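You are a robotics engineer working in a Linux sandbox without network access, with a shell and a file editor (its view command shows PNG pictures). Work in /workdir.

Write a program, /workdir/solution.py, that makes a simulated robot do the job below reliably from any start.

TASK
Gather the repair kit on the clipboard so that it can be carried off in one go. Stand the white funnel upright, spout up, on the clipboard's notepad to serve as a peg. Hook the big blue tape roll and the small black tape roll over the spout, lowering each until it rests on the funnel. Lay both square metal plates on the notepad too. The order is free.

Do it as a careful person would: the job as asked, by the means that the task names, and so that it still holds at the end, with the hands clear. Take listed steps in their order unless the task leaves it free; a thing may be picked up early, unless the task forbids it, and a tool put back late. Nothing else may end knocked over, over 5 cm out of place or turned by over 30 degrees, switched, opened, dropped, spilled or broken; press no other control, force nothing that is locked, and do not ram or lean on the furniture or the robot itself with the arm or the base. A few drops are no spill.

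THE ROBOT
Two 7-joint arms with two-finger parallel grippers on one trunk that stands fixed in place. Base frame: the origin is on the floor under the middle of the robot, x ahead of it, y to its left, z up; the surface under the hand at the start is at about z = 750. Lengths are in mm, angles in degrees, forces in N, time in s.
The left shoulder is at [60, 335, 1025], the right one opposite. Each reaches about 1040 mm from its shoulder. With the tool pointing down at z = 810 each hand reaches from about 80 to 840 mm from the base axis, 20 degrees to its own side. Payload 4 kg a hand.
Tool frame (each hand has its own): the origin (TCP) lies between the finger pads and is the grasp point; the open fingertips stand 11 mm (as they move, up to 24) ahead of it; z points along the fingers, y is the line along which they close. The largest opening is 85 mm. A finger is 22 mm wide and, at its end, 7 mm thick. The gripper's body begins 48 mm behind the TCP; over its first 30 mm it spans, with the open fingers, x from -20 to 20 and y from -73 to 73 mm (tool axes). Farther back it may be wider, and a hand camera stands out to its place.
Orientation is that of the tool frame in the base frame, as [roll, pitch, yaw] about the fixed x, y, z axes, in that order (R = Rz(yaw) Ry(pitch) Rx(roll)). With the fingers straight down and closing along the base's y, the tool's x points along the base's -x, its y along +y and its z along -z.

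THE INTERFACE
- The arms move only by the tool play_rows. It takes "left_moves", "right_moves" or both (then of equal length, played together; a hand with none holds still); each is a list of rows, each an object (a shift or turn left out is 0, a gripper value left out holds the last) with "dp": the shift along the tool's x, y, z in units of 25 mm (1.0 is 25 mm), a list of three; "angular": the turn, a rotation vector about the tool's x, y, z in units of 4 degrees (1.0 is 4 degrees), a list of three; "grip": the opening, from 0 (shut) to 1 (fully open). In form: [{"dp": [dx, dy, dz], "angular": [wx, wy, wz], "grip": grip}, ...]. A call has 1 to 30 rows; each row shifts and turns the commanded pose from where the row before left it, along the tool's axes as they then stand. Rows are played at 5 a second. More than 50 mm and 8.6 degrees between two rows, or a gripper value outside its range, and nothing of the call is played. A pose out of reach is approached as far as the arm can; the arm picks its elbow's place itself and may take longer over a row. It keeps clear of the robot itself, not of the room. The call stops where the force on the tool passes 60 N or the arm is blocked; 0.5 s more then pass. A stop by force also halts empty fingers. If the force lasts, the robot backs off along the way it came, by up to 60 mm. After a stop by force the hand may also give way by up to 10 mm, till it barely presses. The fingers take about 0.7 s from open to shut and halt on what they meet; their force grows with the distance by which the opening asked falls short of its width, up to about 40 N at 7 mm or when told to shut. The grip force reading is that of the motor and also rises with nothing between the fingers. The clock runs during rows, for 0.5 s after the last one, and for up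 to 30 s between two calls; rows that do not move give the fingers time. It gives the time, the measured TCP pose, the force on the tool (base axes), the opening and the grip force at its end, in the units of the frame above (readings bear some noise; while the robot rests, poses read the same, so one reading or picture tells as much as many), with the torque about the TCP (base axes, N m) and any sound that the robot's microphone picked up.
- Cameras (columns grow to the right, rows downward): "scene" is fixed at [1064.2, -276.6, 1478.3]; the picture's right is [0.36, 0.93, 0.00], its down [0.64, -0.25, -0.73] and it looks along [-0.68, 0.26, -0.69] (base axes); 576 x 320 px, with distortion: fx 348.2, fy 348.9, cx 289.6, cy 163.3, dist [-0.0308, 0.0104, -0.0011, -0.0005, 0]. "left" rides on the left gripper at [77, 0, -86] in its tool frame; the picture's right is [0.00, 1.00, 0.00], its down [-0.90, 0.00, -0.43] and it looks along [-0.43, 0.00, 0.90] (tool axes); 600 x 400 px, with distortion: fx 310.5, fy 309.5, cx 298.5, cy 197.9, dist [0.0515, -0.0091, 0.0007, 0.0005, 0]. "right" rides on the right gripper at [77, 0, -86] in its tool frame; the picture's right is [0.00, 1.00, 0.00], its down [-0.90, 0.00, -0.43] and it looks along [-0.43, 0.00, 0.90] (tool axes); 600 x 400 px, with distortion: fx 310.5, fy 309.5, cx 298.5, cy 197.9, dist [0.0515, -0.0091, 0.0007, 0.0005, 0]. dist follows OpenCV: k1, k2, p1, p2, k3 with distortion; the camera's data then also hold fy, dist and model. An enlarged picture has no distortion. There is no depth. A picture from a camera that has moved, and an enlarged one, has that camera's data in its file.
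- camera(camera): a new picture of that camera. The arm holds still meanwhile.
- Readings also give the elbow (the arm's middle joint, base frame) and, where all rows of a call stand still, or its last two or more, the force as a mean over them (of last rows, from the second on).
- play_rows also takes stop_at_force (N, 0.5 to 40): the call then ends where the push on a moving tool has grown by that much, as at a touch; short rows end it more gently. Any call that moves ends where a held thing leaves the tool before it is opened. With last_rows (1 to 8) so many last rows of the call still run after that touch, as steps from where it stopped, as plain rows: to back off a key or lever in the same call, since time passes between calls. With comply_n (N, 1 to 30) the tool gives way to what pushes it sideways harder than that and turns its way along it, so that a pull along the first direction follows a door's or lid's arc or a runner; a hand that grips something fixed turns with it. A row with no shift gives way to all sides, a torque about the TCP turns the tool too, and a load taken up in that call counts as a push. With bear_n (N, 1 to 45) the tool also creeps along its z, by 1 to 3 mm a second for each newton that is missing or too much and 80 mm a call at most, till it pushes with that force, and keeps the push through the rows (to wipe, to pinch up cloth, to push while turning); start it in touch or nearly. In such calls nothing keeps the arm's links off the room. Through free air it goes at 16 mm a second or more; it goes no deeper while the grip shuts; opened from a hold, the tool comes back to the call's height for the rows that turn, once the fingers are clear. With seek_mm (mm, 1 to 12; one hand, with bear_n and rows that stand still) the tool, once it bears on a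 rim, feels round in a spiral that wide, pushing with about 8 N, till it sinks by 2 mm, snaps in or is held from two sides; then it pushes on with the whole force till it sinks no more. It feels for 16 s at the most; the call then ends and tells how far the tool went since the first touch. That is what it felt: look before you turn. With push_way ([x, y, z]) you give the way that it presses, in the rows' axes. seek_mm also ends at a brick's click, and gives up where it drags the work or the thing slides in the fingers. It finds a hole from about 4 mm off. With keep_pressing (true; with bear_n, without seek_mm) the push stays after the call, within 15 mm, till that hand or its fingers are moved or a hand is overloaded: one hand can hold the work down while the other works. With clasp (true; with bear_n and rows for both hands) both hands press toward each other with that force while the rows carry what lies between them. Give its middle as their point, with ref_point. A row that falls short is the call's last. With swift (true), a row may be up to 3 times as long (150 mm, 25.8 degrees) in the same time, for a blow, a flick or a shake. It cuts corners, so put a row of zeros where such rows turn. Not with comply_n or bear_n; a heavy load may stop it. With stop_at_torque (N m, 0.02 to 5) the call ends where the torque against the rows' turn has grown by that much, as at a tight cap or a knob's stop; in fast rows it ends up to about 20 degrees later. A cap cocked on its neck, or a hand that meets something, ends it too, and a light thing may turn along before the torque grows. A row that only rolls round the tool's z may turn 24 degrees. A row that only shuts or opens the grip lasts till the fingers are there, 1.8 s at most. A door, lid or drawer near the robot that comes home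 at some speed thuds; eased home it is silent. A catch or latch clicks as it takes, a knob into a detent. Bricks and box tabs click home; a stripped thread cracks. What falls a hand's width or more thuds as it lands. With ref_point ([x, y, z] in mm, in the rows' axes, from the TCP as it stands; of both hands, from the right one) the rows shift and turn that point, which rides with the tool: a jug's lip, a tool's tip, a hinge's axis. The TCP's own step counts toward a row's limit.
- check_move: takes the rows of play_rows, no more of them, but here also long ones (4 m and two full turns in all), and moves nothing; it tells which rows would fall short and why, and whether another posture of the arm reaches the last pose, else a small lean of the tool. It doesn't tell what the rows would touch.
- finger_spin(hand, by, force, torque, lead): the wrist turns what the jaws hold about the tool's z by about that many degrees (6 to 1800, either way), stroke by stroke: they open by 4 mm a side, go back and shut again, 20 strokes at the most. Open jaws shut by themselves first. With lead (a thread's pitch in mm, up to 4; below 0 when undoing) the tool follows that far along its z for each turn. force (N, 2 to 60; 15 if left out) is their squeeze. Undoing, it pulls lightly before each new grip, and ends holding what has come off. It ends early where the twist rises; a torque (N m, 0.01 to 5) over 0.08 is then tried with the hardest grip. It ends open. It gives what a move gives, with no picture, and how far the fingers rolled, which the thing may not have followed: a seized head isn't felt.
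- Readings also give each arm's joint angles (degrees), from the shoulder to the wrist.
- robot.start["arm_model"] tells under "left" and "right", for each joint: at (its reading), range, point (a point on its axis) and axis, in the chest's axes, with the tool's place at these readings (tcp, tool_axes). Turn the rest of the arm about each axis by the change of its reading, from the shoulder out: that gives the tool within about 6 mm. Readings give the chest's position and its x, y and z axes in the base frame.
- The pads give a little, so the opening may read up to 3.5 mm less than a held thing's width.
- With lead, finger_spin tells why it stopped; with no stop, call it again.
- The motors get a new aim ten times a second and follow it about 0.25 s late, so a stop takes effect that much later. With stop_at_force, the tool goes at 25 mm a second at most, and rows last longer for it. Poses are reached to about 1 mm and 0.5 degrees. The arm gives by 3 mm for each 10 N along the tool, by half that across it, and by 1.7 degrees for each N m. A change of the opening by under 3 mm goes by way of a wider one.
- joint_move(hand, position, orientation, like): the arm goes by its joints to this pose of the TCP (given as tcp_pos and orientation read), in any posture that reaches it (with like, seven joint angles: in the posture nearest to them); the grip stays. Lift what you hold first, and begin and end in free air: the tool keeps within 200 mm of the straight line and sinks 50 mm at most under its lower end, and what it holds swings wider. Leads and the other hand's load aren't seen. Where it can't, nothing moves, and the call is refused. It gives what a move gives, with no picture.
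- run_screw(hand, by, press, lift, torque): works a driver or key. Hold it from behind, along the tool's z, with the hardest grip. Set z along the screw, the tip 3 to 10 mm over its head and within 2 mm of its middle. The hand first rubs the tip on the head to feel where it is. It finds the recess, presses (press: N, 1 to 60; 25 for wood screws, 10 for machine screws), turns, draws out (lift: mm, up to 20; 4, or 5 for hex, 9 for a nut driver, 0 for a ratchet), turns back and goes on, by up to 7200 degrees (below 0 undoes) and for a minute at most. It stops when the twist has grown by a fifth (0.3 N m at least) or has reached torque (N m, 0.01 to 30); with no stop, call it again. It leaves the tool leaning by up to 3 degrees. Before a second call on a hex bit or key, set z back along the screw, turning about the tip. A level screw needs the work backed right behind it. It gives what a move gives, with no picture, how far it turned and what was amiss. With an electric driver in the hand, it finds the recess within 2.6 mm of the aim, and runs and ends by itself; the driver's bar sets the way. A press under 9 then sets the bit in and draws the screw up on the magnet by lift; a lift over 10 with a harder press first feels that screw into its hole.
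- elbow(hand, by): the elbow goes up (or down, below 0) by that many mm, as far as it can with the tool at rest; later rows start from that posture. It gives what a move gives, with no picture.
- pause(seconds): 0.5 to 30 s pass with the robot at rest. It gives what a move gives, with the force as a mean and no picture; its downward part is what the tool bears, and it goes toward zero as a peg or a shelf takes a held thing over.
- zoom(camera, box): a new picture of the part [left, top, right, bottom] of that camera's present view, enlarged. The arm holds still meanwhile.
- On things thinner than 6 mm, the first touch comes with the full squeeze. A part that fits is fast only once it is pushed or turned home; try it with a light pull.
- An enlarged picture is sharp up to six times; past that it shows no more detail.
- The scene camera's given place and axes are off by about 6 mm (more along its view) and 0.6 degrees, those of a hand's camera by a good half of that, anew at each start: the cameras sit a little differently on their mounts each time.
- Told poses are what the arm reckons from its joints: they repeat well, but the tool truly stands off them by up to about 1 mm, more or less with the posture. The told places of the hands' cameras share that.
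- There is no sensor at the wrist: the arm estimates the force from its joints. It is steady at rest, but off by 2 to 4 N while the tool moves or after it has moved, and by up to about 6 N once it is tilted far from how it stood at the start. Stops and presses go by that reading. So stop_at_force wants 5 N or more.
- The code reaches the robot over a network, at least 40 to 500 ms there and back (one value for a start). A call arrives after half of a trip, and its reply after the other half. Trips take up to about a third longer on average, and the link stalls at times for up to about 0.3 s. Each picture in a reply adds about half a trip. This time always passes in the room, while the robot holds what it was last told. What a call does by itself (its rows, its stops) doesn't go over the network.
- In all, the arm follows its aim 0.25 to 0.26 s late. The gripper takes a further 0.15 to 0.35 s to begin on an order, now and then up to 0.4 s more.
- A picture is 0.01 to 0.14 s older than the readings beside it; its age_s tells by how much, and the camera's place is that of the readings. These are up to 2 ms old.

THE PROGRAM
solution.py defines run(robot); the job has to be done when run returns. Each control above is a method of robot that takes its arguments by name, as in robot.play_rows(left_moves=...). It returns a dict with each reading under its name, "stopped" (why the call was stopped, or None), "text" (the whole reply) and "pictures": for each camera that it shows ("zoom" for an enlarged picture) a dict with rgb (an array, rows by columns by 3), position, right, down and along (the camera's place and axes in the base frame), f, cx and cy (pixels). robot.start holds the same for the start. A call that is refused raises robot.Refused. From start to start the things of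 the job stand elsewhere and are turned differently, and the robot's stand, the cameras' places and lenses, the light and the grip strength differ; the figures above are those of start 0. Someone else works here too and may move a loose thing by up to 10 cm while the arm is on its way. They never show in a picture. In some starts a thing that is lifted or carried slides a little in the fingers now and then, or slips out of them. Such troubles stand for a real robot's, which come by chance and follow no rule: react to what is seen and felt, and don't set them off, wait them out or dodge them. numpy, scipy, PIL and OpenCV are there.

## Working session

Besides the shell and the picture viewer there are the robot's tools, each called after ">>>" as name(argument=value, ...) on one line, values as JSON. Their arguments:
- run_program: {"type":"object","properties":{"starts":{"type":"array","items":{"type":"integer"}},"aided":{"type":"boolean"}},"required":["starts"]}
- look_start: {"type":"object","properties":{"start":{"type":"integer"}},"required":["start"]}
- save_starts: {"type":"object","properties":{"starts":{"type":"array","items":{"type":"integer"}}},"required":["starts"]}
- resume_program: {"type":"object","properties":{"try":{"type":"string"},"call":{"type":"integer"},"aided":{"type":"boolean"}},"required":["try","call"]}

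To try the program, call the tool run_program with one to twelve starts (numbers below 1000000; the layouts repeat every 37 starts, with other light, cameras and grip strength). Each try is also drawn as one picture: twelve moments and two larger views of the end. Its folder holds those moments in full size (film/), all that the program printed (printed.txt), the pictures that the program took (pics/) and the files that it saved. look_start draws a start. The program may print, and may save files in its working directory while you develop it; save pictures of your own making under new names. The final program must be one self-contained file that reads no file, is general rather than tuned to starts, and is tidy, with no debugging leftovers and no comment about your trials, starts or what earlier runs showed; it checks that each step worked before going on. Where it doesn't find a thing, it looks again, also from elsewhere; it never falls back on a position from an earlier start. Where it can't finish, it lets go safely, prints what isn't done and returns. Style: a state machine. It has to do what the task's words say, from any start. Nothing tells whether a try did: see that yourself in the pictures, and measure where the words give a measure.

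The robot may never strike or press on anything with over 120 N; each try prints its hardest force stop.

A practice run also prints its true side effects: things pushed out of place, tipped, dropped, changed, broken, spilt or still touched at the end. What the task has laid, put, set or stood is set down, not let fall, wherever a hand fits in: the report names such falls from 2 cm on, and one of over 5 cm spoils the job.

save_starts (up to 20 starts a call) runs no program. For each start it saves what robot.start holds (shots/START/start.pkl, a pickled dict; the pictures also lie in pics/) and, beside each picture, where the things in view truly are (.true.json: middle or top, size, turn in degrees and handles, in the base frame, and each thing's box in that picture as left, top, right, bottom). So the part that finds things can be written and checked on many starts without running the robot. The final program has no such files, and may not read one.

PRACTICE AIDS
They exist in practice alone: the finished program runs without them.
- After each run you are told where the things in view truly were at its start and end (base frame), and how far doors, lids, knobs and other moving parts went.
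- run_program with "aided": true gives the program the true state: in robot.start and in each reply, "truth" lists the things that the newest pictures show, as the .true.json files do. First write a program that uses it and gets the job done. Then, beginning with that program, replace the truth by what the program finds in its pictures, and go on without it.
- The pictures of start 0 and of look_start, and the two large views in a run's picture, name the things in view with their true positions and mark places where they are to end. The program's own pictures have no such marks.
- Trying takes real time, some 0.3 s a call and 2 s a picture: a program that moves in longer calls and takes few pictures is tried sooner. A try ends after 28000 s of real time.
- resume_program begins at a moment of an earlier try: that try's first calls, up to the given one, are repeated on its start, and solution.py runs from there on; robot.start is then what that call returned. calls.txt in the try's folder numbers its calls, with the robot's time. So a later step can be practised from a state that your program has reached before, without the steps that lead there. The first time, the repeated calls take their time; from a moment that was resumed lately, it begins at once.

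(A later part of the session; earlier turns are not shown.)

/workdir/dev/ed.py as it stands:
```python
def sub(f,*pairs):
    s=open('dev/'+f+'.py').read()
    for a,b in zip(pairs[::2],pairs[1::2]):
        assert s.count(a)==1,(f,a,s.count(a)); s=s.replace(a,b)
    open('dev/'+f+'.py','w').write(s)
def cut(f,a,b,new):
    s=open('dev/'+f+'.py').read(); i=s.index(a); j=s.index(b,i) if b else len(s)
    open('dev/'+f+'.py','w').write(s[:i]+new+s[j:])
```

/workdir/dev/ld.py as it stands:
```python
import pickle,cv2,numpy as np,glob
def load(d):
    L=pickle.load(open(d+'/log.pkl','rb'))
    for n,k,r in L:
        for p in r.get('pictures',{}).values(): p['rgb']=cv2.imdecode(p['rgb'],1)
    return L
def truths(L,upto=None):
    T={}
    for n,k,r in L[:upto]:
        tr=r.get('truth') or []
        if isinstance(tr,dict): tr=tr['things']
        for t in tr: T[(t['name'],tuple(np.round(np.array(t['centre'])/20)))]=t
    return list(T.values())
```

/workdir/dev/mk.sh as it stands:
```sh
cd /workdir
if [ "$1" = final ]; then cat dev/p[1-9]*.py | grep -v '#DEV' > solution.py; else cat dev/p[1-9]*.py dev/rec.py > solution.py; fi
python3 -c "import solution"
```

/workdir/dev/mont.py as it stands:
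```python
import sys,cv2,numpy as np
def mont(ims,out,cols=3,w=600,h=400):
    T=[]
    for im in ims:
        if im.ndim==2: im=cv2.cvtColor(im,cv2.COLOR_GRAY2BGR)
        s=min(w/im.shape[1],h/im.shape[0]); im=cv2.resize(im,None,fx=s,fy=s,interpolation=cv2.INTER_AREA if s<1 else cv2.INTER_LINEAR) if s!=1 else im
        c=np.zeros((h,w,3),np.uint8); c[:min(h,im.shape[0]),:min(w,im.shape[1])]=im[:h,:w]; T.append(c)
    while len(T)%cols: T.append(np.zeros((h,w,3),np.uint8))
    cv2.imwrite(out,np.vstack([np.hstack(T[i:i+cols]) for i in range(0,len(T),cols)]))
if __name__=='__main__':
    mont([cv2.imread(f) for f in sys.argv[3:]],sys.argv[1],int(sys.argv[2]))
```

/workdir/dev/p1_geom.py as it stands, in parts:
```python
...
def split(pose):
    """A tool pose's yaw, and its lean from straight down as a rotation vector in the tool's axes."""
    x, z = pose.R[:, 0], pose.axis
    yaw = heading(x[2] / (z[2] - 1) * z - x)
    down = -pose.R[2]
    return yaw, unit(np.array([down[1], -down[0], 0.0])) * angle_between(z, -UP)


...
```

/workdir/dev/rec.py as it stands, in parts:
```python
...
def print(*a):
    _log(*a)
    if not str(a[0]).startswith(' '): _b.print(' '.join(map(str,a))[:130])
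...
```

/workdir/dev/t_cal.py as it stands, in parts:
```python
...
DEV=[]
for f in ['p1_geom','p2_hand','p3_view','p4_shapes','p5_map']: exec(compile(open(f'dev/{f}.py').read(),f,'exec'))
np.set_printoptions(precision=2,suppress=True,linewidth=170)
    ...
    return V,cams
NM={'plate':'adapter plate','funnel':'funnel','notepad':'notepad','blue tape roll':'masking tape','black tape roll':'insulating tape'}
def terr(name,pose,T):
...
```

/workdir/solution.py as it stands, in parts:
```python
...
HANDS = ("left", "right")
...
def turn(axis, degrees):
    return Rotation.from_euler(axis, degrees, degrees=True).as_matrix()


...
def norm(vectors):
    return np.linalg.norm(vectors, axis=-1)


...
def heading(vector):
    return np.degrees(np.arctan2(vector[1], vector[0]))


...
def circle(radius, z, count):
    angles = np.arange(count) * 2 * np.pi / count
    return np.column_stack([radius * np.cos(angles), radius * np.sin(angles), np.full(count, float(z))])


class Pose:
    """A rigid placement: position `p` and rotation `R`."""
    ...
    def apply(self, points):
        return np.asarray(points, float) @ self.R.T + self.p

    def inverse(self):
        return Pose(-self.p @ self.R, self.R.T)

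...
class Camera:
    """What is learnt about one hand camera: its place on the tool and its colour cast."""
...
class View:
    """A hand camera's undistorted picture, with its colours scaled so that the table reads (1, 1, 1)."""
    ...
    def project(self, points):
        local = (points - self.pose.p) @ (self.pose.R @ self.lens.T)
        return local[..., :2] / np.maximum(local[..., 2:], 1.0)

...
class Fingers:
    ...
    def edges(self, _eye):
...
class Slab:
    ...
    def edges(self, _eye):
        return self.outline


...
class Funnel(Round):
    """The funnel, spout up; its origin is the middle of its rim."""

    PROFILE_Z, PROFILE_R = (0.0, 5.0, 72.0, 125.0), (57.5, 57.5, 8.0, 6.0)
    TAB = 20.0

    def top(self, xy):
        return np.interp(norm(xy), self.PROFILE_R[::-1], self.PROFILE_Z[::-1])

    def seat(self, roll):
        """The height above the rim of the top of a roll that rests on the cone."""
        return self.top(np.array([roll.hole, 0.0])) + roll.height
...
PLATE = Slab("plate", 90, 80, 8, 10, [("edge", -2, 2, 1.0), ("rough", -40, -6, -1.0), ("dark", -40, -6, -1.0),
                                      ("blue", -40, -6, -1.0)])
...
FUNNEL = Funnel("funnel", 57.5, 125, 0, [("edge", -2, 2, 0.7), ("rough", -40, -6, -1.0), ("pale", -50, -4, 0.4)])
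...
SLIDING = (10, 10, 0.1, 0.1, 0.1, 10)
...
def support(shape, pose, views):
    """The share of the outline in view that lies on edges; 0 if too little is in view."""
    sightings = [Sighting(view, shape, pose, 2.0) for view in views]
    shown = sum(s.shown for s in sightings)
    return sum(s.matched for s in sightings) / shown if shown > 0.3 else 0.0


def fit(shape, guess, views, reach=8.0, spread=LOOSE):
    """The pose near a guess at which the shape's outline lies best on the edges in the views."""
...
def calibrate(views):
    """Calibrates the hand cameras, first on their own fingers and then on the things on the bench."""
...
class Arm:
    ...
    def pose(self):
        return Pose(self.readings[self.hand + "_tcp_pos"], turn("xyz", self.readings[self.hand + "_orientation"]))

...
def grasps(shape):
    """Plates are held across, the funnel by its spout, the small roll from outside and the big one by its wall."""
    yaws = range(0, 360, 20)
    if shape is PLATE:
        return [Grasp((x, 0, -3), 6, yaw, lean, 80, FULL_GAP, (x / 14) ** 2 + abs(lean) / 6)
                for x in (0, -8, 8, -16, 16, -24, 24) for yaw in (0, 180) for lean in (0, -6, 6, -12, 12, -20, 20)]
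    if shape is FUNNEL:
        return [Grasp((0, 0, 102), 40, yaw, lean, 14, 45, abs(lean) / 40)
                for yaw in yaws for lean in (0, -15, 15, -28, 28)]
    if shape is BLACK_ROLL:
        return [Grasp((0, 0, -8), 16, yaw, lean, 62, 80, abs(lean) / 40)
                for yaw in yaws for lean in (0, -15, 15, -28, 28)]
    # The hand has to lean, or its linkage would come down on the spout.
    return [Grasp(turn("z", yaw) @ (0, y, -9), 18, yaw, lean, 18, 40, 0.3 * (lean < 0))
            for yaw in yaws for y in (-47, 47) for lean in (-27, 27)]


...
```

View /workdir/runs/006_start0/film.png

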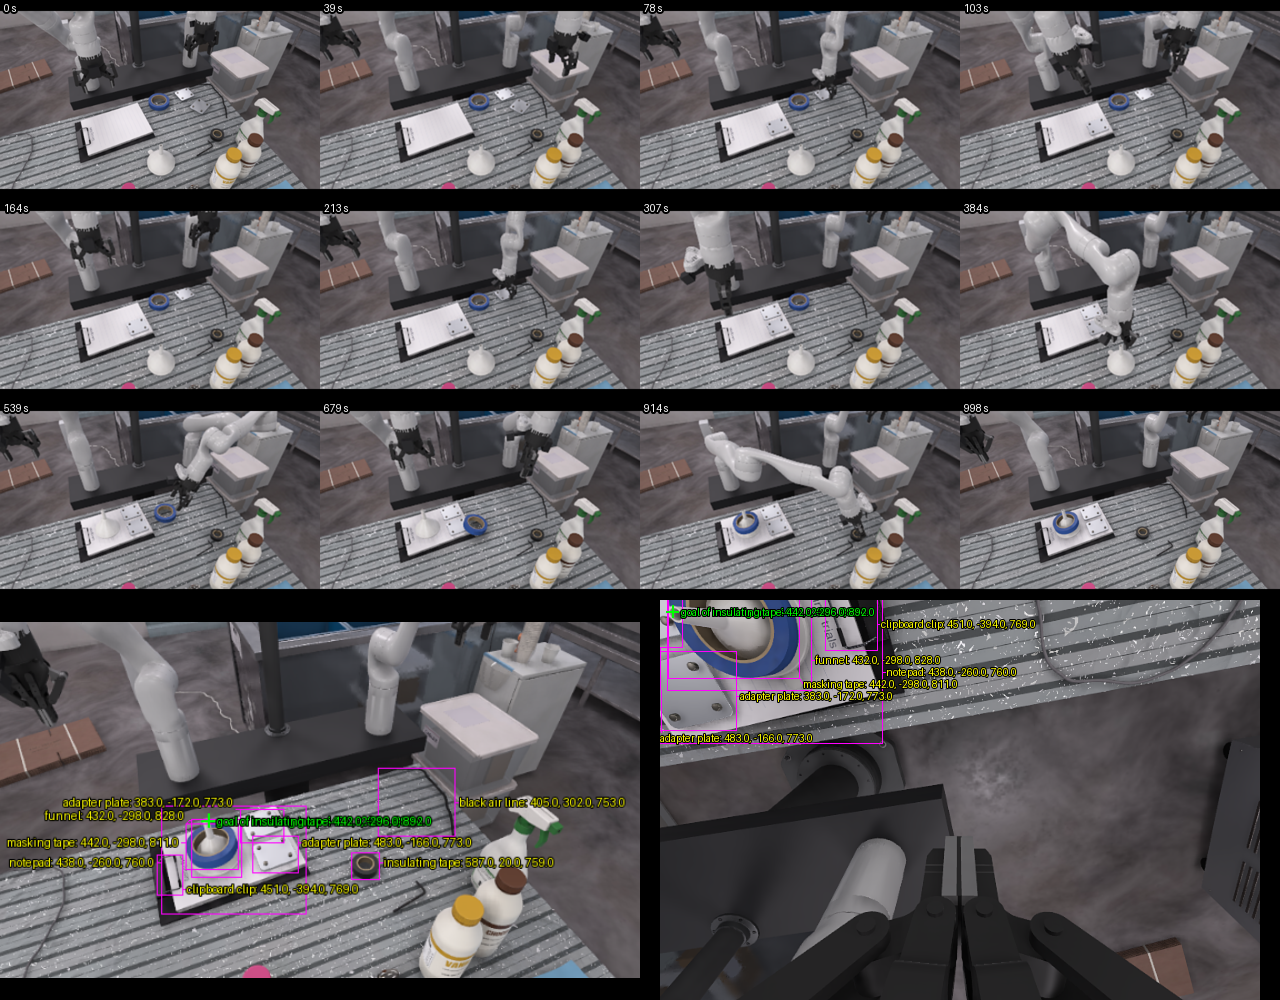

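```bash
cd /workdir; grep -v '^      \(notepad\|plate\|funnel\|blue\|black\)' runs/006_start0/dev.txt | cut -c1-150 | grep -v '   table' | tail -n +143; cat > dev/calls.py <<'EOF'
import sys,pickle,numpy as np
np.set_printoptions(precision=1,suppress=True,linewidth=200)
L=pickle.load(open(sys.argv[1]+'/log.pkl','rb'))
for rng in sys.argv[2:]:
    a,b=map(int,rng.split('-'))
    for i in range(a,min(b+1,len(L))):
        n,k,r=L[i]
        h='left' if 'left_moves' in k or k.get('hand')=='left' else 'right'
        if n in('camera','zoom','check_move'): print(i,n,k.get('camera')); continue
        rows=k.get(h+'_moves',[])
        print(i,n[:5],h[0],len(rows),[round(x['grip']*85) for x in rows if 'grip' in x][-1:],'F' if 'stop_at_force' in k else '','t',r['time_s'],np.array(r[h+'_tcp_pos']),'f',np.array(r[h+'_contact_force']),'gap',r[h+'_finger_gap'],r[h+'_grip_force'],(r['stopped'] or '')[11:70])
    print()
EOF
```

```text
      track blue tape roll 0 0.83 [441.2  -9.6 775.2] tilt 0.0
> grasp call 239 t 542.0
   gap 19.4 [163.2, -76.8, 98.6, 97.1, 65.5, 55.1, 27.4] [ 0.4 -0.3 -0.3 -0.2 -0.1  0.4]
> carry call 244 t 550.3
      held blue tape roll 0 1.0 [443.2  -6.9 793.6] tilt 1.1
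carry: the left arm fell short of its goal
> recover call 246 t 552.7
recover: the left arm fell short of its goal
> recover call 249 t 558.3
> survey call 249 t 558.3
   * plate [ 382.5 -171.   772. ] tilt 1.6 True
   * blue tape roll [507.5 -81.1 788.3] tilt 16.4 False
   * black tape roll [654.8 160.3 769.2] tilt 0.0 False
> choose call 266 t 595.8
choose: no way to get: plate on the notepad, funnel upright on the notepad, blue tape roll over the spout, black tape roll over the spout
> recover call 266 t 595.8
> survey call 266 t 595.8
   * plate [ 382.8 -170.7  774.2] tilt 0.0 True
   * blue tape roll [507.1 -82.  788.1] tilt 14.3 False
   * black tape roll [654.9 160.8 769.2] tilt 0.0 False
> choose call 284 t 647.8
choose: no way to get: plate on the notepad, funnel upright on the notepad, blue tape roll over the spout, black tape roll over the spout
> recover call 284 t 647.8
> survey call 284 t 647.8
   * plate [ 383.4 -171.   774.1] tilt 0.0 True
   * blue tape roll [508.1 -81.2 789.9] tilt 17.3 False
   * black tape roll [655.5 160.7 769.1] tilt 0.0 False
> choose call 302 t 700.6
choose: no way to get: plate on the notepad, funnel upright on the notepad, blue tape roll over the spout, black tape roll over the spout
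> recover call 302 t 700.6
> survey call 302 t 700.6
   * plate [ 384.  -170.8  774.1] tilt 0.0 True
   * blue tape roll [507.4 -81.6 787.5] tilt 14.2 False
   * black tape roll [654.9 160.4 766.1] tilt 4.8 False
> choose call 320 t 751.9
choose: no way to get: plate on the notepad, funnel upright on the notepad, blue tape roll over the spout, black tape roll over the spout
> recover call 320 t 751.9
> survey call 320 t 751.9
   * blue tape roll [507.7 -82.1 789.6] tilt 16.3 False
   * black tape roll [655.3 160.6 769.2] tilt 0.0 False
> choose call 338 t 805.2
choose: no way to get: plate on the notepad, plate on the notepad, funnel upright on the notepad, blue tape roll over the spout, black tape roll over 
> recover call 338 t 805.2
> survey call 338 t 805.2
   * plate [ 383.8 -171.1  774. ] tilt 0.0 True
   * blue tape roll [508.2 -81.2 790.2] tilt 17.2 False
   * black tape roll [655.2 161.  769. ] tilt 0.0 False
   * funnel [ 439.9 -298.6  766. ] tilt 0.0 True
> choose call 356 t 856.6
   plan blue tape roll right cost 6.9 [ -7.8 -47.2   8.4] yaw 157 [-16.9 -21.2   0. ] -> [ 439.9 -298.6  822.4] yaw 160 cpu 0.3
> approach call 356 t 856.6
      track blue tape roll 0 1.0 [508.  -81.4 790.2] tilt 17.3
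      track blue tape roll 0 1.0 [507.9 -81.4 790.2] tilt 17.3
> grasp call 361 t 874.5
   gap 20.2 [6.4, 63.6, -42.4, 60.6, 28.0, 93.3, -64.5] [ 0.1 -0.2 -0.1 -0.   0.1 -0.3]
> carry call 366 t 883.1
      held blue tape roll 0 1.0 [509.3 -82.3 811.2] tilt 17.0
> lower call 368 t 887.4
   lower True 3.6
      held blue tape roll 0 1.0 [ 439.9 -298.8  938.5] tilt 0.2
   gap 20.2 [-34.5, 54.4, -49.4, 90.8, 26.4, 77.1, -41.5] [-1.8 -1.3  1.7 -0.2 -0.1  0.3]
> release call 372 t 898.3
> verify call 374 t 901.5
      track blue tape roll 0 0.71 [ 441.3 -297.7  822.4] tilt 0.0
> choose call 377 t 905.0
   plan black tape roll right cost 1.8 [-1.3 -7.1  5.6] yaw -100 [-0. 28.  0.] -> [ 439.9 -298.6  846.2] yaw -100 cpu 0.2
> approach call 377 t 905.0
      track black tape roll 0 0.43 [655.1 162.3 769. ] tilt 0.0
      track black tape roll 0 0.67 [656.  163.6 770.9] tilt 2.9
> grasp call 381 t 912.7
   gap 61.2 [14.6, 80.2, -70.4, 43.7, 56.1, 61.6, 28.3] [-0.4  0.4  0.5 -0.3 -0.  -0.1]
> carry call 386 t 921.5
      held black tape roll 0 0.67 [656.7 163.6 797.7] tilt 3.4
carry: stopped in row 14 (right hand): the held thing left the tool; the commanded pose is now the measured one
> recover call 388 t 925.2
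> survey call 389 t 926.7
   * plate [ 383.8 -171.2  774.2] tilt 0.0 True
   * plate [ 483.2 -165.9  774.2] tilt 0.0 True
   * blue tape roll [ 442.1 -298.6  823.7] tilt 3.3 True
   * black tape roll [584.9  18.5 769.2] tilt 0.0 False
   * funnel [ 441.5 -296.8  765.8] tilt 0.0 True
> choose call 406 t 964.3
   plan black tape roll right cost 0.8 [0.  0.  2.7] yaw 180 [0. 0. 0.] -> [ 441.5 -296.8  846.4] yaw 180 cpu 0.3
> approach call 406 t 964.3
      track black tape roll 0 0.42 [585.7  19.  769.2] tilt 0.0
      track black tape roll 0 0.79 [588.8  18.4 773. ] tilt 5.7
> grasp call 411 t 981.5
   gap 0.0 [15.1, 69.8, -50.8, 50.7, 43.4, 78.9, -51.6] [-0.6 -0.2 -0.4 -0.   0.1  0.1]
grasp: stopped in row 4 (right hand): the held thing left the tool; the commanded pose is now the measured one
> finish call 416 t 990.9
Not done: black tape roll over the spout
```

```bash
cd /workdir; python3 dev/calls.py runs/006_start0 22-33 40-45 69-72 114-119 142-147 170-181 189-196
```

```text
22 play_ l 2 []  t 48.0 [460.1 186.4 779.4] f [ 0.2  0.8 -0.9] gap 85.3 0.0 
23 play_ l 8 [] F t 50.6 [460.7 184.9 761.5] f [ 0.2  1.  -0.5] gap 85.3 0.2 row 8 (left hand): the force on the tool changed by as much
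24 play_ l 2 []  t 51.7 [460.7 185.1 764.4] f [ 0.5  0.3 -1.4] gap 85.3 0.1 
25 play_ l 1 [0]  t 53.7 [460.7 185.1 764.4] f [ 0.3 -0.2 -1.1] gap 79.9 39.3 
26 play_ l 4 []  t 55.2 [460.7 185.5 784.4] f [-0.4  0.2 -2.8] gap 79.9 39.7 
27 camera left
28 play_ l 19 []  t 60.2 [ 482.  -166.9  798.3] f [-1.2  0.6 -2.4] gap 79.9 39.4 
29 camera left
30 play_ l 2 []  t 61.6 [ 482.  -165.8  798.3] f [-0.8  0.7 -2.4] gap 79.9 40.0 
31 play_ l 8 [] F t 64.1 [ 482.6 -166.1  781.4] f [-0.2  0.  -1.4] gap 79.9 39.1 row 8 (left hand): the force on the tool changed by as much
32 play_ l 1 [85]  t 65.4 [ 482.7 -166.1  781.5] f [-0.1 -0.3 -0.7] gap 85.3 0.2 
33 play_ l 4 []  t 66.9 [ 482.4 -165.7  802.4] f [-0.4  0.7 -1.4] gap 85.3 0.1 

40 play_ l 2 []  t 75.7 [343.8 158.6 779.4] f [-0.7 -0.1 -0.7] gap 85.3 0.3 
41 play_ l 8 [] F t 78.1 [342.9 159.4 761.5] f [-0.5 -0.2  0.9] gap 85.3 0.1 row 8 (left hand): the force on the tool changed by as much
42 play_ l 2 []  t 79.2 [343.3 159.4 764.6] f [-0.1  0.6 -1.2] gap 85.3 0.1 
43 play_ l 1 [0]  t 81.0 [343.3 159.4 764.7] f [ 1.2  0.4 -0.1] gap 79.9 39.5 
44 play_ l 4 []  t 83.1 [342.3 158.9 784.8] f [-0.9  0.1 -1.7] gap 0.0 16.3 row 4 (left hand): the held thing left the tool; the comman
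45 play_ l 4 []  t 84.6 [342.4 159.4 845. ] f [ 0.4  0.2 -1.8] gap 0.0 29.0 

69 play_ r 2 []  t 147.0 [341.2 166.1 777.4] f [-0.1 -0.8  0.5] gap 85.3 0.2 
70 play_ r 8 [] F t 149.5 [341.2 165.8 763.4] f [ 0.1 -0.7  0.6] gap 85.3 0.7 row 8 (right hand): the force on the tool changed by as muc
71 play_ r 2 []  t 150.6 [341.2 165.8 766.9] f [ 1.2  0.1 -0.1] gap 85.3 0.0 
72 play_ r 3 []  t 151.9 [341.5 166.2 797.4] f [-0.1  0.5  0. ] gap 85.3 0.0 

114 play_ r 1 [45]  t 248.2 [ 685.1 -126.2  918.2] f [ 0.4  0.2 -0.8] gap 45.4 0.0 
115 play_ r 2 []  t 249.3 [ 685.2 -125.8  903.8] f [-0.1 -0.8  0.2] gap 45.4 0.0 
116 play_ r 16 [] F t 253.2 [ 685.2 -125.9  855.5] f [ 0.   0.8 -0.2] gap 45.4 0.0 
117 play_ r 1 [0]  t 255.2 [ 684.8 -125.9  855.9] f [-0.4  0.1  0. ] gap 18.0 39.4 
118 play_ r 1 [45]  t 256.6 [ 684.8 -125.8  856. ] f [-0.4  0.3  0.2] gap 44.6 0.0 
119 play_ r 4 []  t 258.1 [ 684.9 -126.3  923.5] f [-0.2  0.3 -0.5] gap 44.6 0.0 

142 play_ r 1 [45]  t 317.3 [ 685.  -126.4  918.7] f [-0.4 -0.5  0.2] gap 44.6 0.0 
143 play_ r 2 []  t 318.4 [ 684.9 -126.8  904.5] f [ 0.1 -0.6 -0.3] gap 44.6 0.1 
144 play_ r 16 [] F t 322.3 [ 685.3 -126.6  856.5] f [-0.1  1.   0. ] gap 44.6 0.0 
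145 play_ r 1 [0]  t 323.8 [ 685.6 -126.2  856.4] f [-0.6  0.5 -0.3] gap 18.0 40.7 
146 play_ r 1 [45]  t 325.3 [ 685.6 -126.2  856.5] f [-0.9  0.2  0. ] gap 44.6 0.0 
147 play_ r 4 []  t 326.8 [ 685.  -126.9  925.2] f [-0.7  1.   0.4] gap 44.6 0.0 

170 play_ r 1 [45]  t 382.8 [ 685.4 -127.5  920.8] f [-0.9  0.4 -0.4] gap 44.6 0.1 
171 play_ r 2 []  t 383.9 [ 685.5 -128.8  906.5] f [-0.1  0.2 -0.4] gap 44.6 0.1 
172 play_ r 17 [] F t 387.9 [ 685.6 -128.1  858.2] f [-0.2  1.3  0.5] gap 44.6 0.1 
173 play_ r 1 [0]  t 389.9 [ 685.6 -128.   858.8] f [-0.4  0.   0.5] gap 17.6 39.8 
174 play_ r 4 []  t 391.4 [ 685.6 -128.1  879.2] f [1.  0.1 0.2] gap 17.6 39.8 
175 camera right
176 play_ r 15 []  t 395.6 [ 439.8 -297.3  889.3] f [-1.2  0.3  0.2] gap 17.6 40.0 
177 camera right
178 play_ r 2 []  t 397.0 [ 442.  -298.9  893. ] f [-1.   0.4 -0.3] gap 17.6 40.2 
179 play_ r 9 [] F t 399.6 [ 440.5 -299.5  874.8] f [-0.8 -1.1 -0.2] gap 17.6 39.9 row 9 (right hand): the force on the tool changed by as muc
180 play_ r 1 [28]  t 400.9 [ 440.5 -299.5  874.8] f [-1.2 -1.5 -0.9] gap 28.4 0.0 
181 play_ r 8 []  t 403.2 [ 441.4 -300.1  930.4] f [-0.2 -0.5 -0.7] gap 28.4 0.0 

189 play_ r 1 [40]  t 413.9 [392.5  20.7 823.6] f [-0.7 -0.3  0.9] gap 40.0 0.2 
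190 play_ r 2 []  t 414.9 [392.7  20.5 809.4] f [-0.2 -0.2 -1. ] gap 40.0 0.0 
191 play_ r 9 [] F t 417.4 [392.6  21.1 784.3] f [-0.3 -0.9  0. ] gap 40.0 0.0 
192 play_ r 1 [0]  t 418.9 [392.7  21.1 784.7] f [-0.5 -0.9 -0.1] gap 20.2 40.2 
193 play_ r 4 []  t 420.4 [393.   20.4 804.3] f [-1.2 -1.1 -2.1] gap 20.2 40.0 
194 camera right
195 play_ r 21 []  t 423.7 [481.4 -65.  846.3] f [ 0.4 -1.1 -0.1] gap 0.0 30.7 row 11 (right hand): the held thing left the tool; the comm
196 play_ r 4 []  t 425.1 [480.4 -63.2 906.5] f [-1.2  0.1  0.3] gap 0.0 30.8 
```

```bash
cd /workdir; cat > dev/pics.py <<'EOF'
import sys; sys.path.insert(0,'dev')
import pickle,cv2,numpy as np
from mont import mont
L=pickle.load(open(sys.argv[1]+'/log.pkl','rb')); ims=[]
for rng in sys.argv[2:]:
    a,b=map(int,(rng+'-'+rng).split('-')[:2])
    for i in range(a,b+1):
        for c,p in L[i][2]['pictures'].items():
            im=cv2.imdecode(p['rgb'],1)[...,::-1].copy(); cv2.putText(im,f'{i} {c}',(5,18),0,.6,(0,255,255),2); ims.append(im)
n=len(ims); cols=2 if n in(2,4) else min(n,3)
mont(ims,'/tmp/m.png',cols,*((600,400) if n<=6 else (480,320)))
EOF
python3 dev/pics.py runs/006_start0 197-214; python3 - <<'EOF'
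import pickle
L=pickle.load(open('runs/006_start0/log.pkl','rb'))
for i,(n,k,r) in enumerate(L[:266]):
    if 'left_moves' in k and len(k['left_moves'])>5 and i>190: print(i,r['left_tcp_pos'],r['left_orientation'],r['left_joint angles'],r['left_elbow'])
EOF
```

```text
200 [416.6, 191.4, 1091.3] [179.9, -0.1, -165.5] [146.9, -43.3, 74.7, 88.8, 42.3, 101.4, 98.2] [304.1, 476.9, 1334.9]
203 [576.7, 91.4, 1089.4] [180.0, -12.0, -115.4] [173.8, -52.2, 100.6, 46.4, 43.1, 104.6, 69.6] [388.1, 353.0, 1286.9]
207 [536.6, 191.9, 1089.8] [179.7, -22.2, -15.5] [141.2, -18.3, 110.3, 93.3, 24.5, 59.4, -19.8] [167.0, 397.7, 1426.0]
211 [597.2, 201.9, 1084.9] [-179.9, -5.9, 79.9] [175.4, -40.2, 132.6, 51.8, 34.2, 99.6, -110.0] [329.0, 335.9, 1349.0]
215 [413.6, 226.2, 1089.5] [-179.9, -0.1, -128.8] [140.6, -44.8, 70.8, 91.5, 42.8, 102.2, 63.2] [292.1, 508.1, 1328.1]
221 [555.1, 129.8, 1089.5] [179.7, -11.9, -100.3] [162.3, -49.0, 95.3, 60.7, 41.3, 98.2, 52.0] [362.1, 414.1, 1306.0]
225 [514.7, 229.1, 1089.6] [179.7, -22.3, -0.1] [132.7, -13.2, 105.7, 97.9, 25.0, 59.5, -33.4] [131.0, 386.9, 1436.2]
229 [574.8, 238.6, 1084.5] [-179.7, -6.2, 94.6] [170.9, -35.8, 136.6, 58.2, 28.9, 97.3, -120.8] [301.9, 352.1, 1369.0]
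234 [496.1, 15.3, 880.6] [-180.0, -26.9, -100.4] [159.9, -71.1, 91.6, 94.7, 58.2, 63.2, 30.1] [435.9, 455.0, 1167.1]
241 [489.4, -9.6, 784.1] [-180.0, -26.9, -100.5] [163.9, -78.1, 100.5, 97.5, 67.5, 53.5, 26.3] [457.9, 432.1, 1117.9]
245 [549.6, -86.3, 837.3] [-179.5, -27.2, -99.7] [175.3, -78.3, 94.9, 76.4, 63.8, 64.2, 32.0] [470.1, 350.9, 1117.0]
246 [548.8, -86.6, 811.8] [-179.5, -27.2, -99.8] [175.2, -80.2, 96.4, 77.4, 65.4, 62.0, 31.9] [472.9, 351.9, 1102.8]
249 [417.8, 214.2, 1089.9] [-179.9, 0.0, -156.5] [143.4, -45.1, 71.7, 90.3, 43.5, 102.6, 89.8] [300.9, 497.0, 1326.0]
254 [579.0, 113.5, 1090.5] [179.9, -12.0, -106.6] [169.1, -51.7, 97.8, 50.6, 43.9, 102.7, 60.9] [383.1, 379.0, 1290.0]
258 [538.8, 213.2, 1089.7] [179.6, -22.3, -6.3] [139.7, -18.0, 109.4, 93.9, 27.7, 60.4, -29.5] [163.9, 400.2, 1427.1]
262 [598.6, 223.2, 1085.2] [-179.9, -6.2, 88.6] [175.4, -38.9, 139.2, 51.5, 30.0, 99.1, -114.2] [321.2, 333.9, 1354.9]
```

View /tmp/m.png

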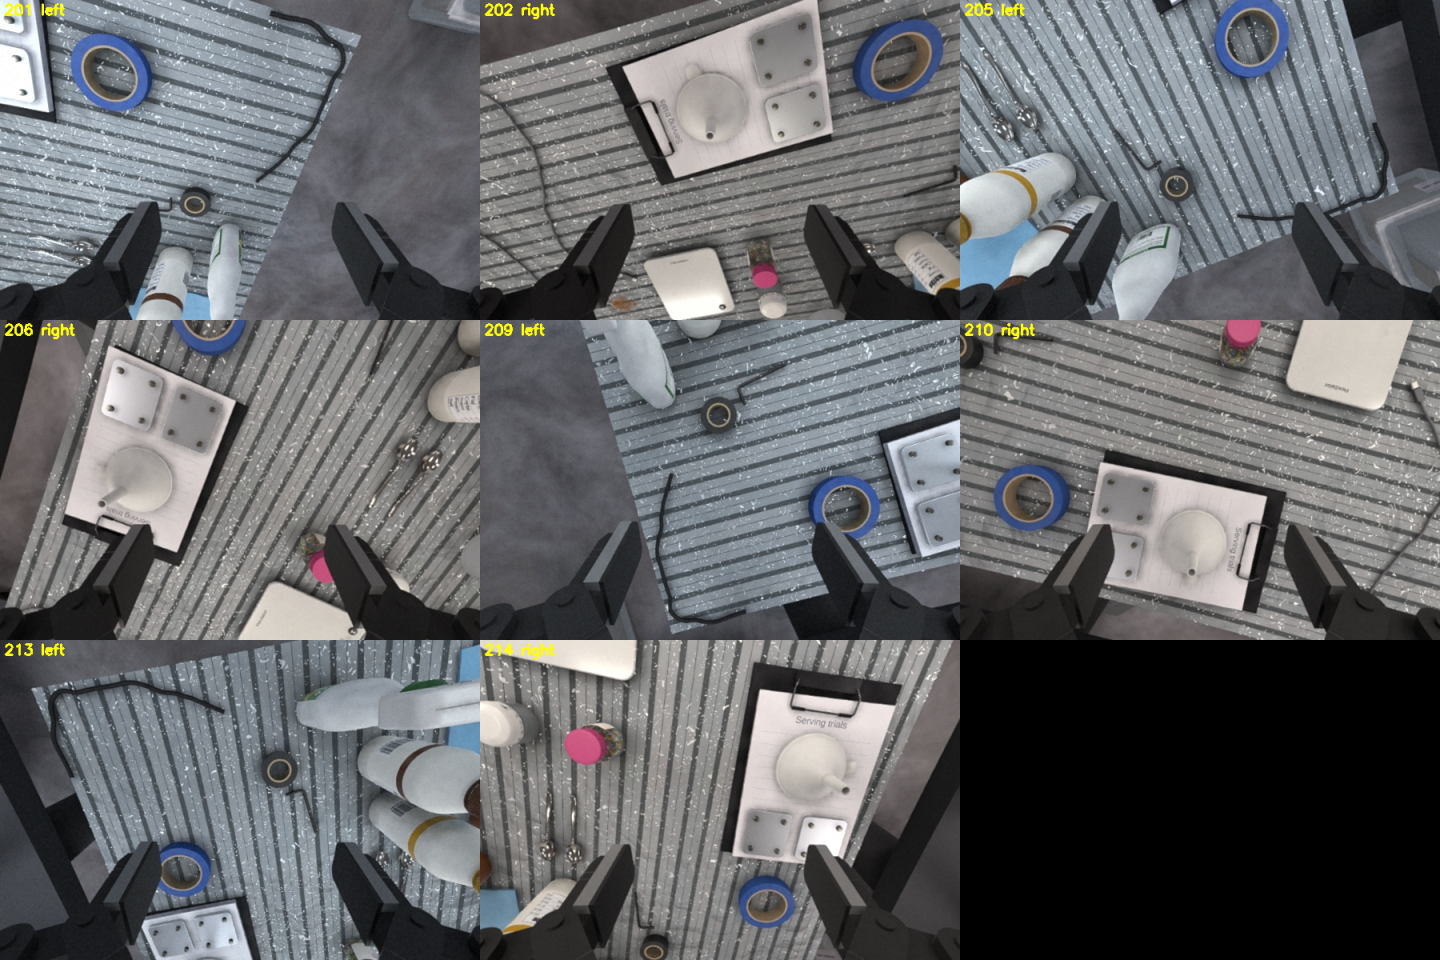

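```bash
cd /workdir; python3 - <<'EOF'
import pickle,numpy as np
np.set_printoptions(precision=0,suppress=True,linewidth=200)
L=pickle.load(open('runs/006_start0/log.pkl','rb'))
print([j['range'] for j in L[0][2]['arm_model']['left']['joints']] if 'joints' in L[0][2]['arm_model']['left'] else L[0][2]['arm_model']['left'])
for h in ('left','right'):
  for i,(n,k,r) in enumerate(L[:170]):
    if h+'_moves' in k and len(k[h+'_moves'])>5 and 'stop_at_force' not in k: print(h[0],i,np.array(r[h+'_tcp_pos']),np.array(r[h+'_joint angles']),np.array(r[h+'_elbow']))
EOF
```

```text
{'at': [-1.36, 18.11, -36.91, 86.37, 11.21, 79.0, 144.16], 'range': [[-175.0, 175.0], [-126.0, 126.0], [-175.0, 175.0], [2.0, 145.0], [-175.0, 175.0], [-117.0, 117.0], [-175.0, 175.0]], 'point': [[60.0, 330.0, -128.4], [59.9, 335.4, 0.0], [125.1, 343.3, 200.0], [187.0, 339.7, 401.1], [348.5, 213.4, 363.2], [432.3, 151.8, 343.3], [433.1, 151.9, 175.8]], 'axis': [[0.0, 0.0, -1.0], [-0.0238, 0.9997, 0.0], [0.3107, 0.0074, 0.9505], [0.5517, 0.8129, -0.1867], [0.7921, -0.5807, -0.1878], [0.5919, 0.806, 0.0043], [0.0051, 0.0016, -1.0]], 'slides': [False, False, False, False, False, False, False], 'tcp': [433.8, 152.1, 33.8], 'tool_axes': [[-1.0, 0.0079, -0.005], [0.0078, 1.0, 0.0017], [0.0051, 0.0016, -1.0]]}
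l 5 [ 580.  105. 1090.] [  8.  39. -22.  46.   2.  96.  84.] [ 321.  297. 1353.]
l 9 [ 540.  204. 1090.] [13. 10. -3. 92.  4. 56. -8.] [ 131.  319. 1439.]
l 13 [ 601.  215. 1084.] [ 21.  36.  15.  50.  -3.  96. -94.] [ 291.  245. 1366.]
l 18 [462. 187. 858.] [  5.  31. -20. 106.  15.  46.  27.] [ 276.  316. 1385.]
l 28 [ 482. -167.  798.] [ 41.  61. -22.  55.  20.  66.  27.] [ 342.   93. 1229.]
l 36 [346. 160. 857.] [ 10.  23. -26. 123.  16.  38.  36.] [ 219.  308. 1414.]
l 46 [ 386.  221. 1090.] [-20.   7. -43.  93.   5.  82. 129.] [ 103.  353. 1443.]
l 51 [ 545.  121. 1089.] [  1.  33. -32.  60.   5.  89.  76.] [ 285.  334. 1381.]
l 55 [ 505.  222. 1090.] [  4.   6. -14.  97.   8.  56. -18.] [  99.  333. 1444.]
l 59 [ 565.  232. 1084.] [  14.   30.    0.   59.    5.   92. -106.] [ 265.  283. 1389.]
l 63 [ 300.  425. 1121.] [-13.  -8.   8. 100.   1.  88.  10.] [   2.  322. 1442.]
l 74 [ 402.  180. 1090.] [ 13.   9. -13.  89.   2.  82. 144.] [ 123.  321. 1441.]
l 77 [ 561.   79. 1090.] [18. 38. -5. 46. -9. 98. 97.] [ 308.  256. 1357.]
l 81 [ 522.  180. 1090.] [28.  8. 13. 94. -4. 56.  6.] [ 115.  307. 1441.]
l 85 [ 582.  191. 1084.] [ 33.  34.  31.  56. -11.  94. -82.] [ 264.  206. 1371.]
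l 90 [344. 160. 857.] [ 24.  21.  -9. 123.   5.  36.  46.] [ 197.  276. 1419.]
l 100 [ 383. -163.  826.] [52. 50. -9. 71.  8. 59. 25.] [ 263.   80. 1296.]
l 109 [ 301.  425. 1120.] [  5.  -9.  22. 100.   3.  88.   7.] [  -1.  341. 1441.]
l 122 [ 412.  225. 1088.] [ 26.   8.  12.  90.  -1.  82. 137.] [ 114.  309. 1442.]
l 125 [ 572.  124. 1090.] [ 24.  34.  19.  54. -22.  94.  93.] [ 277.  241. 1374.]
l 129 [ 532.  225. 1090.] [49.  9. 40. 94. -3. 57. -8.] [ 112.  280. 1439.]
l 133 [ 591.  235. 1085.] [ 37.  40.  56.  54. -26.  99. -86.] [ 284.  173. 1345.]
l 137 [ 299.  424. 1119.] [ 48. -18.  51. 102.  13.  90.  -9.] [ -15.  426. 1428.]
l 150 [ 380.  200. 1090.] [134. -26.  84.  95.  26.  88. 110.] [ 191.  451. 1406.]
l 153 [ 540.  102. 1091.] [169. -41. 116.  59.  25.  94.  70.] [ 329.  366. 1347.]
l 157 [ 500.  200. 1090.] [149.  -6. 130.  99.   8.  56. -10.] [ 100.  336. 1444.]
l 161 [ 561.  211. 1085.] [ 172.  -34.  134.   62.   30.   96. -114.] [ 293.  346. 1375.]
l 165 [ 300.  425. 1119.] [ 71. -29.  55. 101.  24.  96. -27.] [   3.  523. 1394.]
r 6 [ 580. -195. 1090.] [-14.  42. -56.  52.  23.  97.  80.] [ 330. -405. 1339.]
r 10 [ 540. -295. 1091.] [-30.  11. -39.  93.   7.  57.   1.] [ 123. -375. 1438.]
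r 14 [ 600. -306. 1085.] [ -1.  34. -16.  55.  15.  93. -96.] [ 291. -341. 1376.]
r 17 [ 298. -514. 1120.] [-53.  -1. -15.  94.  -0.  87.  28.] [  49. -325. 1445.]
r 48 [ 386. -312. 1091.] [-26.   3. -30.  95.   2.  82. 148.] [  76. -345. 1445.]
r 52 [ 545. -212. 1089.] [ -9.  29. -28.  64.   1.  89.  87.] [ 260. -367. 1393.]
r 56 [ 506. -312. 1091.] [ -9.   4. -12.  99.   0.  56.   1.] [  84. -340. 1445.]
r 60 [ 565. -322. 1084.] [  6.  28.   2.  64.   5.  90. -95.] [ 254. -316. 1398.]
r 64 [ 392.  102. 1048.] [ 41.  45. -36.  46.  26. 103.  -2.] [ 287. -143. 1326.]
r 65 [342. 181. 854.] [ 51.  60. -38.  56.  37.  85.  15.] [ 294.  -55. 1241.]
r 73 [ 402. -270. 1090.] [-51.  24. -88.  92.  24.  88. 132.] [ 158. -467. 1411.]
r 78 [ 563. -170. 1090.] [-11.  42. -57.  53.  22.  98.  87.] [ 332. -391. 1340.]
r 82 [ 521. -269. 1090.] [-32.  10. -41.  94.   2.  57.  11.] [ 112. -371. 1440.]
r 86 [ 582. -281. 1085.] [ -1.  30. -18.  60.  15.  91. -90.] [ 271. -338. 1389.]
r 89 [ 300. -514. 1119.] [-49.  -1. -11.  94.  -0.  87.  28.] [  49. -326. 1445.]
r 110 [ 686. -126.  981.] [ 10.  58. -38.  30.  32.  97.  92.] [ 412. -275. 1249.]
r 120 [ 412. -315. 1090.] [-50.  13. -64.  91.  12.  83. 136.] [ 112. -404. 1436.]
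r 126 [ 572. -215. 1089.] [-15.  37. -45.  57.  13.  93.  80.] [ 298. -400. 1365.]
r 130 [ 532. -314. 1090.] [-21.   8. -27.  95.   6.  56.  -5.] [ 110. -356. 1442.]
r 134 [ 592. -325. 1085.] [ -0.  32.  -8.  56.  10.  93. -99.] [ 283. -336. 1381.]
r 138 [ 685. -126.  982.] [ 10.  58. -38.  29.  32.  97.  52.] [ 412. -277. 1249.]
r 148 [ 380. -292. 1089.] [-62.  22. -93.  96.  22.  86. 128.] [ 121. -470. 1417.]
r 154 [ 540. -190. 1090.] [-18.  38. -58.  61.  20.  94.  80.] [ 300. -415. 1360.]
r 158 [ 500. -290. 1090.] [-37.   5. -42.  99.   1.  55.   6.] [  81. -354. 1444.]
r 162 [ 560. -300. 1085.] [ -5.  28. -21.  64.  16.  90. -98.] [ 255. -352. 1397.]
r 166 [ 685. -128.  983.] [ 12.  56. -24.  31.  20.  95. -84.] [ 401. -264. 1262.]
```

```bash
cd /workdir; python3 - <<'EOF'
import pickle,numpy as np
np.set_printoptions(precision=1,suppress=True,linewidth=200)
L=pickle.load(open('runs/006_start0/log.pkl','rb'))
for i,(n,k,r) in enumerate(L):
    d=r.get('dev',[])
    if len(d)>5 and i>130:
        print(i,'F',[(sc,b,*p.round().astype(int).tolist()) for n,sc,b,p,R in d if n=='funnel' and b>.4])
        print('    P',[(sc,b,*p.round().astype(int).tolist()) for n,sc,b,p,R in d if n=='plate' and b>.4])
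EOF
```

```text
136 F [(0.62, np.float64(0.79), 685, -127, 752)]
    P [(0.45, np.float64(0.79), 383, -171, 773), (0.45, np.float64(0.8), 483, -165, 773), (0.44, np.float64(0.81), 483, -165, 774), (0.43, np.float64(0.79), 384, -171, 775), (0.4, np.float64(0.58), 377, -167, 761), (0.37, np.float64(0.51), 780, -421, 763), (0.35, np.float64(0.45), 785, -504, 768), (0.34, np.float64(0.53), 780, -421, 762), (0.31, np.float64(0.49), 778, -421, 765)]
164 F [(0.6, np.float64(0.71), 686, -127, 752)]
    P [(0.49, np.float64(0.74), 483, -165, 772), (0.44, np.float64(0.72), 483, -165, 774), (0.4, np.float64(0.67), 382, -171, 773), (0.37, np.float64(0.53), 780, -421, 763), (0.37, np.float64(0.52), 784, -504, 768), (0.35, np.float64(0.67), 383, -171, 775), (0.34, np.float64(0.55), 780, -421, 763), (0.33, np.float64(0.56), 784, -503, 770), (0.31, np.float64(0.71), 482, -164, 769)]
214 F []
    P [(0.51, np.float64(0.65), 383, -171, 773), (0.45, np.float64(0.71), 384, -171, 775), (0.41, np.float64(0.72), 481, -165, 772), (0.38, np.float64(0.5), 780, -421, 763), (0.36, np.float64(0.51), 780, -421, 763), (0.35, np.float64(0.61), 381, -172, 768), (0.34, np.float64(0.71), 482, -165, 773), (0.34, np.float64(0.44), 784, -504, 767), (0.3, np.float64(0.42), 785, -505, 766)]
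232 F [(0.49, np.float64(0.62), 440, -298, 766)]
    P [(0.46, np.float64(0.74), 483, -165, 774), (0.43, np.float64(0.75), 483, -165, 774), (0.43, np.float64(0.81), 383, -170, 772), (0.41, np.float64(0.8), 383, -170, 773), (0.36, np.float64(0.7), 379, -168, 764), (0.36, np.float64(0.5), 780, -421, 764), (0.35, np.float64(0.53), 784, -503, 768), (0.33, np.float64(0.5), 780, -421, 763), (0.31, np.float64(0.5), 780, -421, 764)]
265 F []
    P [(0.48, np.float64(0.86), 382, -171, 772), (0.46, np.float64(0.87), 382, -171, 772), (0.39, np.float64(0.87), 382, -171, 772), (0.37, np.float64(0.48), 780, -421, 762), (0.35, np.float64(0.51), 781, -421, 762), (0.33, np.float64(0.44), 786, -506, 765), (0.31, np.float64(0.42), 786, -507, 764), (0.28, np.float64(0.47), 785, -504, 768), (0.28, np.float64(0.48), 780, -421, 764)]
283 F []
    P [(0.4, np.float64(0.72), 382, -170, 772), (0.37, np.float64(0.51), 780, -421, 763), (0.35, np.float64(0.46), 779, -499, 766), (0.34, np.float64(0.51), 780, -421, 763), (0.32, np.float64(0.76), 383, -171, 773), (0.32, np.float64(0.6), 784, -503, 772), (0.31, np.float64(0.51), 780, -421, 764), (0.3, np.float64(0.44), 780, -501, 765), (0.27, np.float64(0.7), 382, -170, 770)]
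301 F []
    P [(0.48, np.float64(0.65), 383, -171, 773), (0.42, np.float64(0.74), 384, -171, 775), (0.38, np.float64(0.51), 780, -421, 763), (0.35, np.float64(0.51), 780, -421, 763), (0.33, np.float64(0.44), 780, -502, 765), (0.32, np.float64(0.63), 381, -171, 769), (0.3, np.float64(0.42), 785, -507, 764), (0.29, np.float64(0.5), 780, -421, 764), (0.28, np.float64(0.43), 780, -500, 767)]
319 F []
    P [(0.43, np.float64(0.8), 383, -170, 771), (0.41, np.float64(0.83), 383, -171, 773), (0.37, np.float64(0.67), 380, -169, 765), (0.36, np.float64(0.52), 780, -421, 762), (0.35, np.float64(0.53), 780, -421, 761), (0.34, np.float64(0.48), 781, -501, 764), (0.31, np.float64(0.48), 781, -503, 764)]
337 F []
    P [(0.43, np.float64(0.64), 382, -171, 772), (0.38, np.float64(0.52), 780, -421, 765), (0.35, np.float64(0.45), 779, -499, 767), (0.35, np.float64(0.53), 780, -421, 764), (0.34, np.float64(0.65), 383, -171, 773), (0.31, np.float64(0.51), 785, -504, 768), (0.31, np.float64(0.6), 783, -502, 773), (0.3, np.float64(0.52), 779, -421, 765), (0.28, np.float64(0.69), 381, -171, 769)]
355 F [(0.46, np.float64(0.7), 440, -299, 766)]
    P [(0.5, np.float64(0.69), 383, -171, 773), (0.46, np.float64(0.74), 384, -171, 773), (0.38, np.float64(0.49), 780, -421, 764), (0.36, np.float64(0.7), 382, -171, 771), (0.36, np.float64(0.49), 786, -416, 762), (0.33, np.float64(0.44), 781, -501, 764), (0.3, np.float64(0.44), 781, -502, 763), (0.28, np.float64(0.48), 779, -421, 765), (0.27, np.float64(0.44), 780, -499, 768)]
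405 F []
    P [(0.43, np.float64(0.79), 383, -171, 772), (0.42, np.float64(0.74), 483, -165, 772), (0.37, np.float64(0.79), 383, -171, 773), (0.37, np.float64(0.72), 483, -166, 774), (0.36, np.float64(0.5), 780, -421, 764), (0.34, np.float64(0.55), 784, -503, 770), (0.34, np.float64(0.46), 378, -166, 760), (0.34, np.float64(0.53), 780, -421, 762), (0.31, np.float64(0.5), 780, -421, 764)]
```

```bash
cd /workdir; cat > dev/off.py <<'EOF'
import sys,time; sys.path.insert(0,'dev'); sys.path.insert(0,'.')
from ld import *; from mont import mont
import solution as S
from solution import *
from builtins import print
np.set_printoptions(precision=2,suppress=True,linewidth=170)
class Run:
    def __init__(s,d):
        if not d.startswith('runs'): d=glob.glob('runs/'+d)[0]
        s.L=pickle.load(open(d+'/log.pkl','rb')); s.rd=[]; rd={}; s.cams={}; s.d=d
        for n,k,r in s.L: rd={**rd,**r}; s.rd.append(rd)
        s.idx=[i for i,(n,k,r) in enumerate(s.L) if n in('camera','zoom') and k['camera'] in HANDS]
        s.first=[s.view(0,h) for h in HANDS]+[s.view(i) for i in s.idx[:8]]
        calibrate(s.first)
    def tool(s,i,h): return Pose(s.rd[i][h+'_tcp_pos'],turn('xyz',s.rd[i][h+'_orientation']))
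    def view(s,i,h=None):
        n,k,r=s.L[i]; h=h or k['camera']; p=dict(r['pictures']['zoom' if n=='zoom' else h]); p['rgb']=cv2.imdecode(p['rgb'],1)
        T=s.tool(i,h)
        if h not in s.cams: s.cams[h]=Camera(p,T)
        v=View(p,s.cams[h],T,s.rd[i][h+'_finger_gap']); v.hand=h; v.idx=i; return v
    def views(s,a,b): return [s.view(i) for i in s.idx if a<=i<=b]
    def survey(s,end): return [s.view(i) for i in [i for i in s.idx if i<=end][-8:]]
    def truth(s,*ii):
        T={}
        for i in ii:
            tr=s.L[i][2].get('truth') or []
            if isinstance(tr,dict): tr=tr['things']
            for t in tr: T[(t['name'],tuple(np.round(np.array(t['centre'])/8)))]=t
        return list(T.values())
NM={'plate':'adapter plate','funnel':'funnel','notepad':'notepad','blue tape roll':'masking tape','black tape roll':'insulating tape'}
def tposes(shape,T):
    out=[]
    for t in T:
        if t['name']!=NM[shape.name]: continue
        c=np.array(t['centre'],float)
        if shape is FUNNEL: c=c-10*turn('z',t['yaw'])[:,0]; c[2]-=62.2
        elif shape is PLATE: c[2]+= 7 if t['tilt']>90 else 1
        else: c[2]+=shape.height/2
        p=Pose(c,turn('z',t['yaw'])); p.t=t['tilt']; out.append(p)
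    return out
def terr(shape,pose,T):
    P=tposes(shape,T)
    if not P: return np.full(6,np.nan)
    p=min(P,key=lambda p:norm(p.p-pose.p))
    return np.r_[pose.p-p.p,(heading(pose.R[:,0])-heading(p.R[:,0])+90)%180-90 if isinstance(shape,Slab) else 0,pose.tilt,p.t].round(1)
def crop(v,things,size=320,mm=None,gain=128):
    sh,p=things[0]; c=v.project(p.p); r=(mm or sh.radius*1.4)*v.focal/max((p.p-v.pose.p)@v.pose.axis,50); k=size/2/r
    M=np.array([[k,0,size/2-k*c[0]],[0,k,size/2-k*c[1]]])
    im=cv2.warpAffine((v.rgb*gain).clip(0,255).astype(np.uint8)[...,::-1],M,(size,size),flags=cv2.INTER_CUBIC)
    for j,(sh,p) in enumerate(things):
        for u in v.project(p.apply(sh.edges(p.inverse().apply(v.pose.p))[:,:3])): cv2.circle(im,tuple(((M@np.r_[u,1])*8).clip(-1e5,1e5).astype(int)),6,[(0,0,255),(0,200,0),(255,0,0)][j%3],-1,shift=3)
    cv2.putText(im,str(v.idx),(3,14),0,.45,(0,255,255),1)
    return im
EOF
cat > /tmp/e.py <<'EOF'
import sys; sys.path.insert(0,'dev')
from ed import *
sub('p4_shapes','(57.5, 57.5, 8.0, 6.0)','(57.5, 57.5, 10.0, 6.0)')
sub('p8_job','yaw, lean, 14, 45','yaw, lean, 18, 45','yaw, lean, 18, 40','yaw, lean, 20, 40')
EOF
python3 /tmp/e.py; sh dev/mk.sh
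cat > /tmp/a.py <<'EOF'
import sys; sys.path.insert(0,'dev')
from off import *
R=Run('006_start0'); V=R.survey(214); T=R.truth(*[v.idx for v in V])
ims=[]
for sh in (FUNNEL,PLATE):
  for p in tposes(sh,T):
    p=fit(sh,p,V,reach=3,spread=SLIDING); print(sh.name,terr(sh,p,T),[round(support(sh,p,[v]),2) for v in V if v.hand=='right'])
    ims+=[crop(v,[(sh,p)],360,gain=120) for v in V if v.hand=='right']
mont(ims,'/tmp/m.png',4,360,360)
EOF
python3 /tmp/a.py
```

```text
funnel [-0.5 -0.4  0.   0.   0.   0. ] [np.float64(0.84), np.float64(0.57), np.float64(0.68), np.float64(0.67)]
plate [ 0.3  0.8 -0.  -0.   0.   0. ] [np.float64(0.49), np.float64(0.78), np.float64(0.86), np.float64(0.94)]
plate [ 0.4  0.9 -0.   0.7  0.   0. ] [np.float64(0.94), np.float64(0.69), np.float64(0.79), np.float64(0.82)]
```

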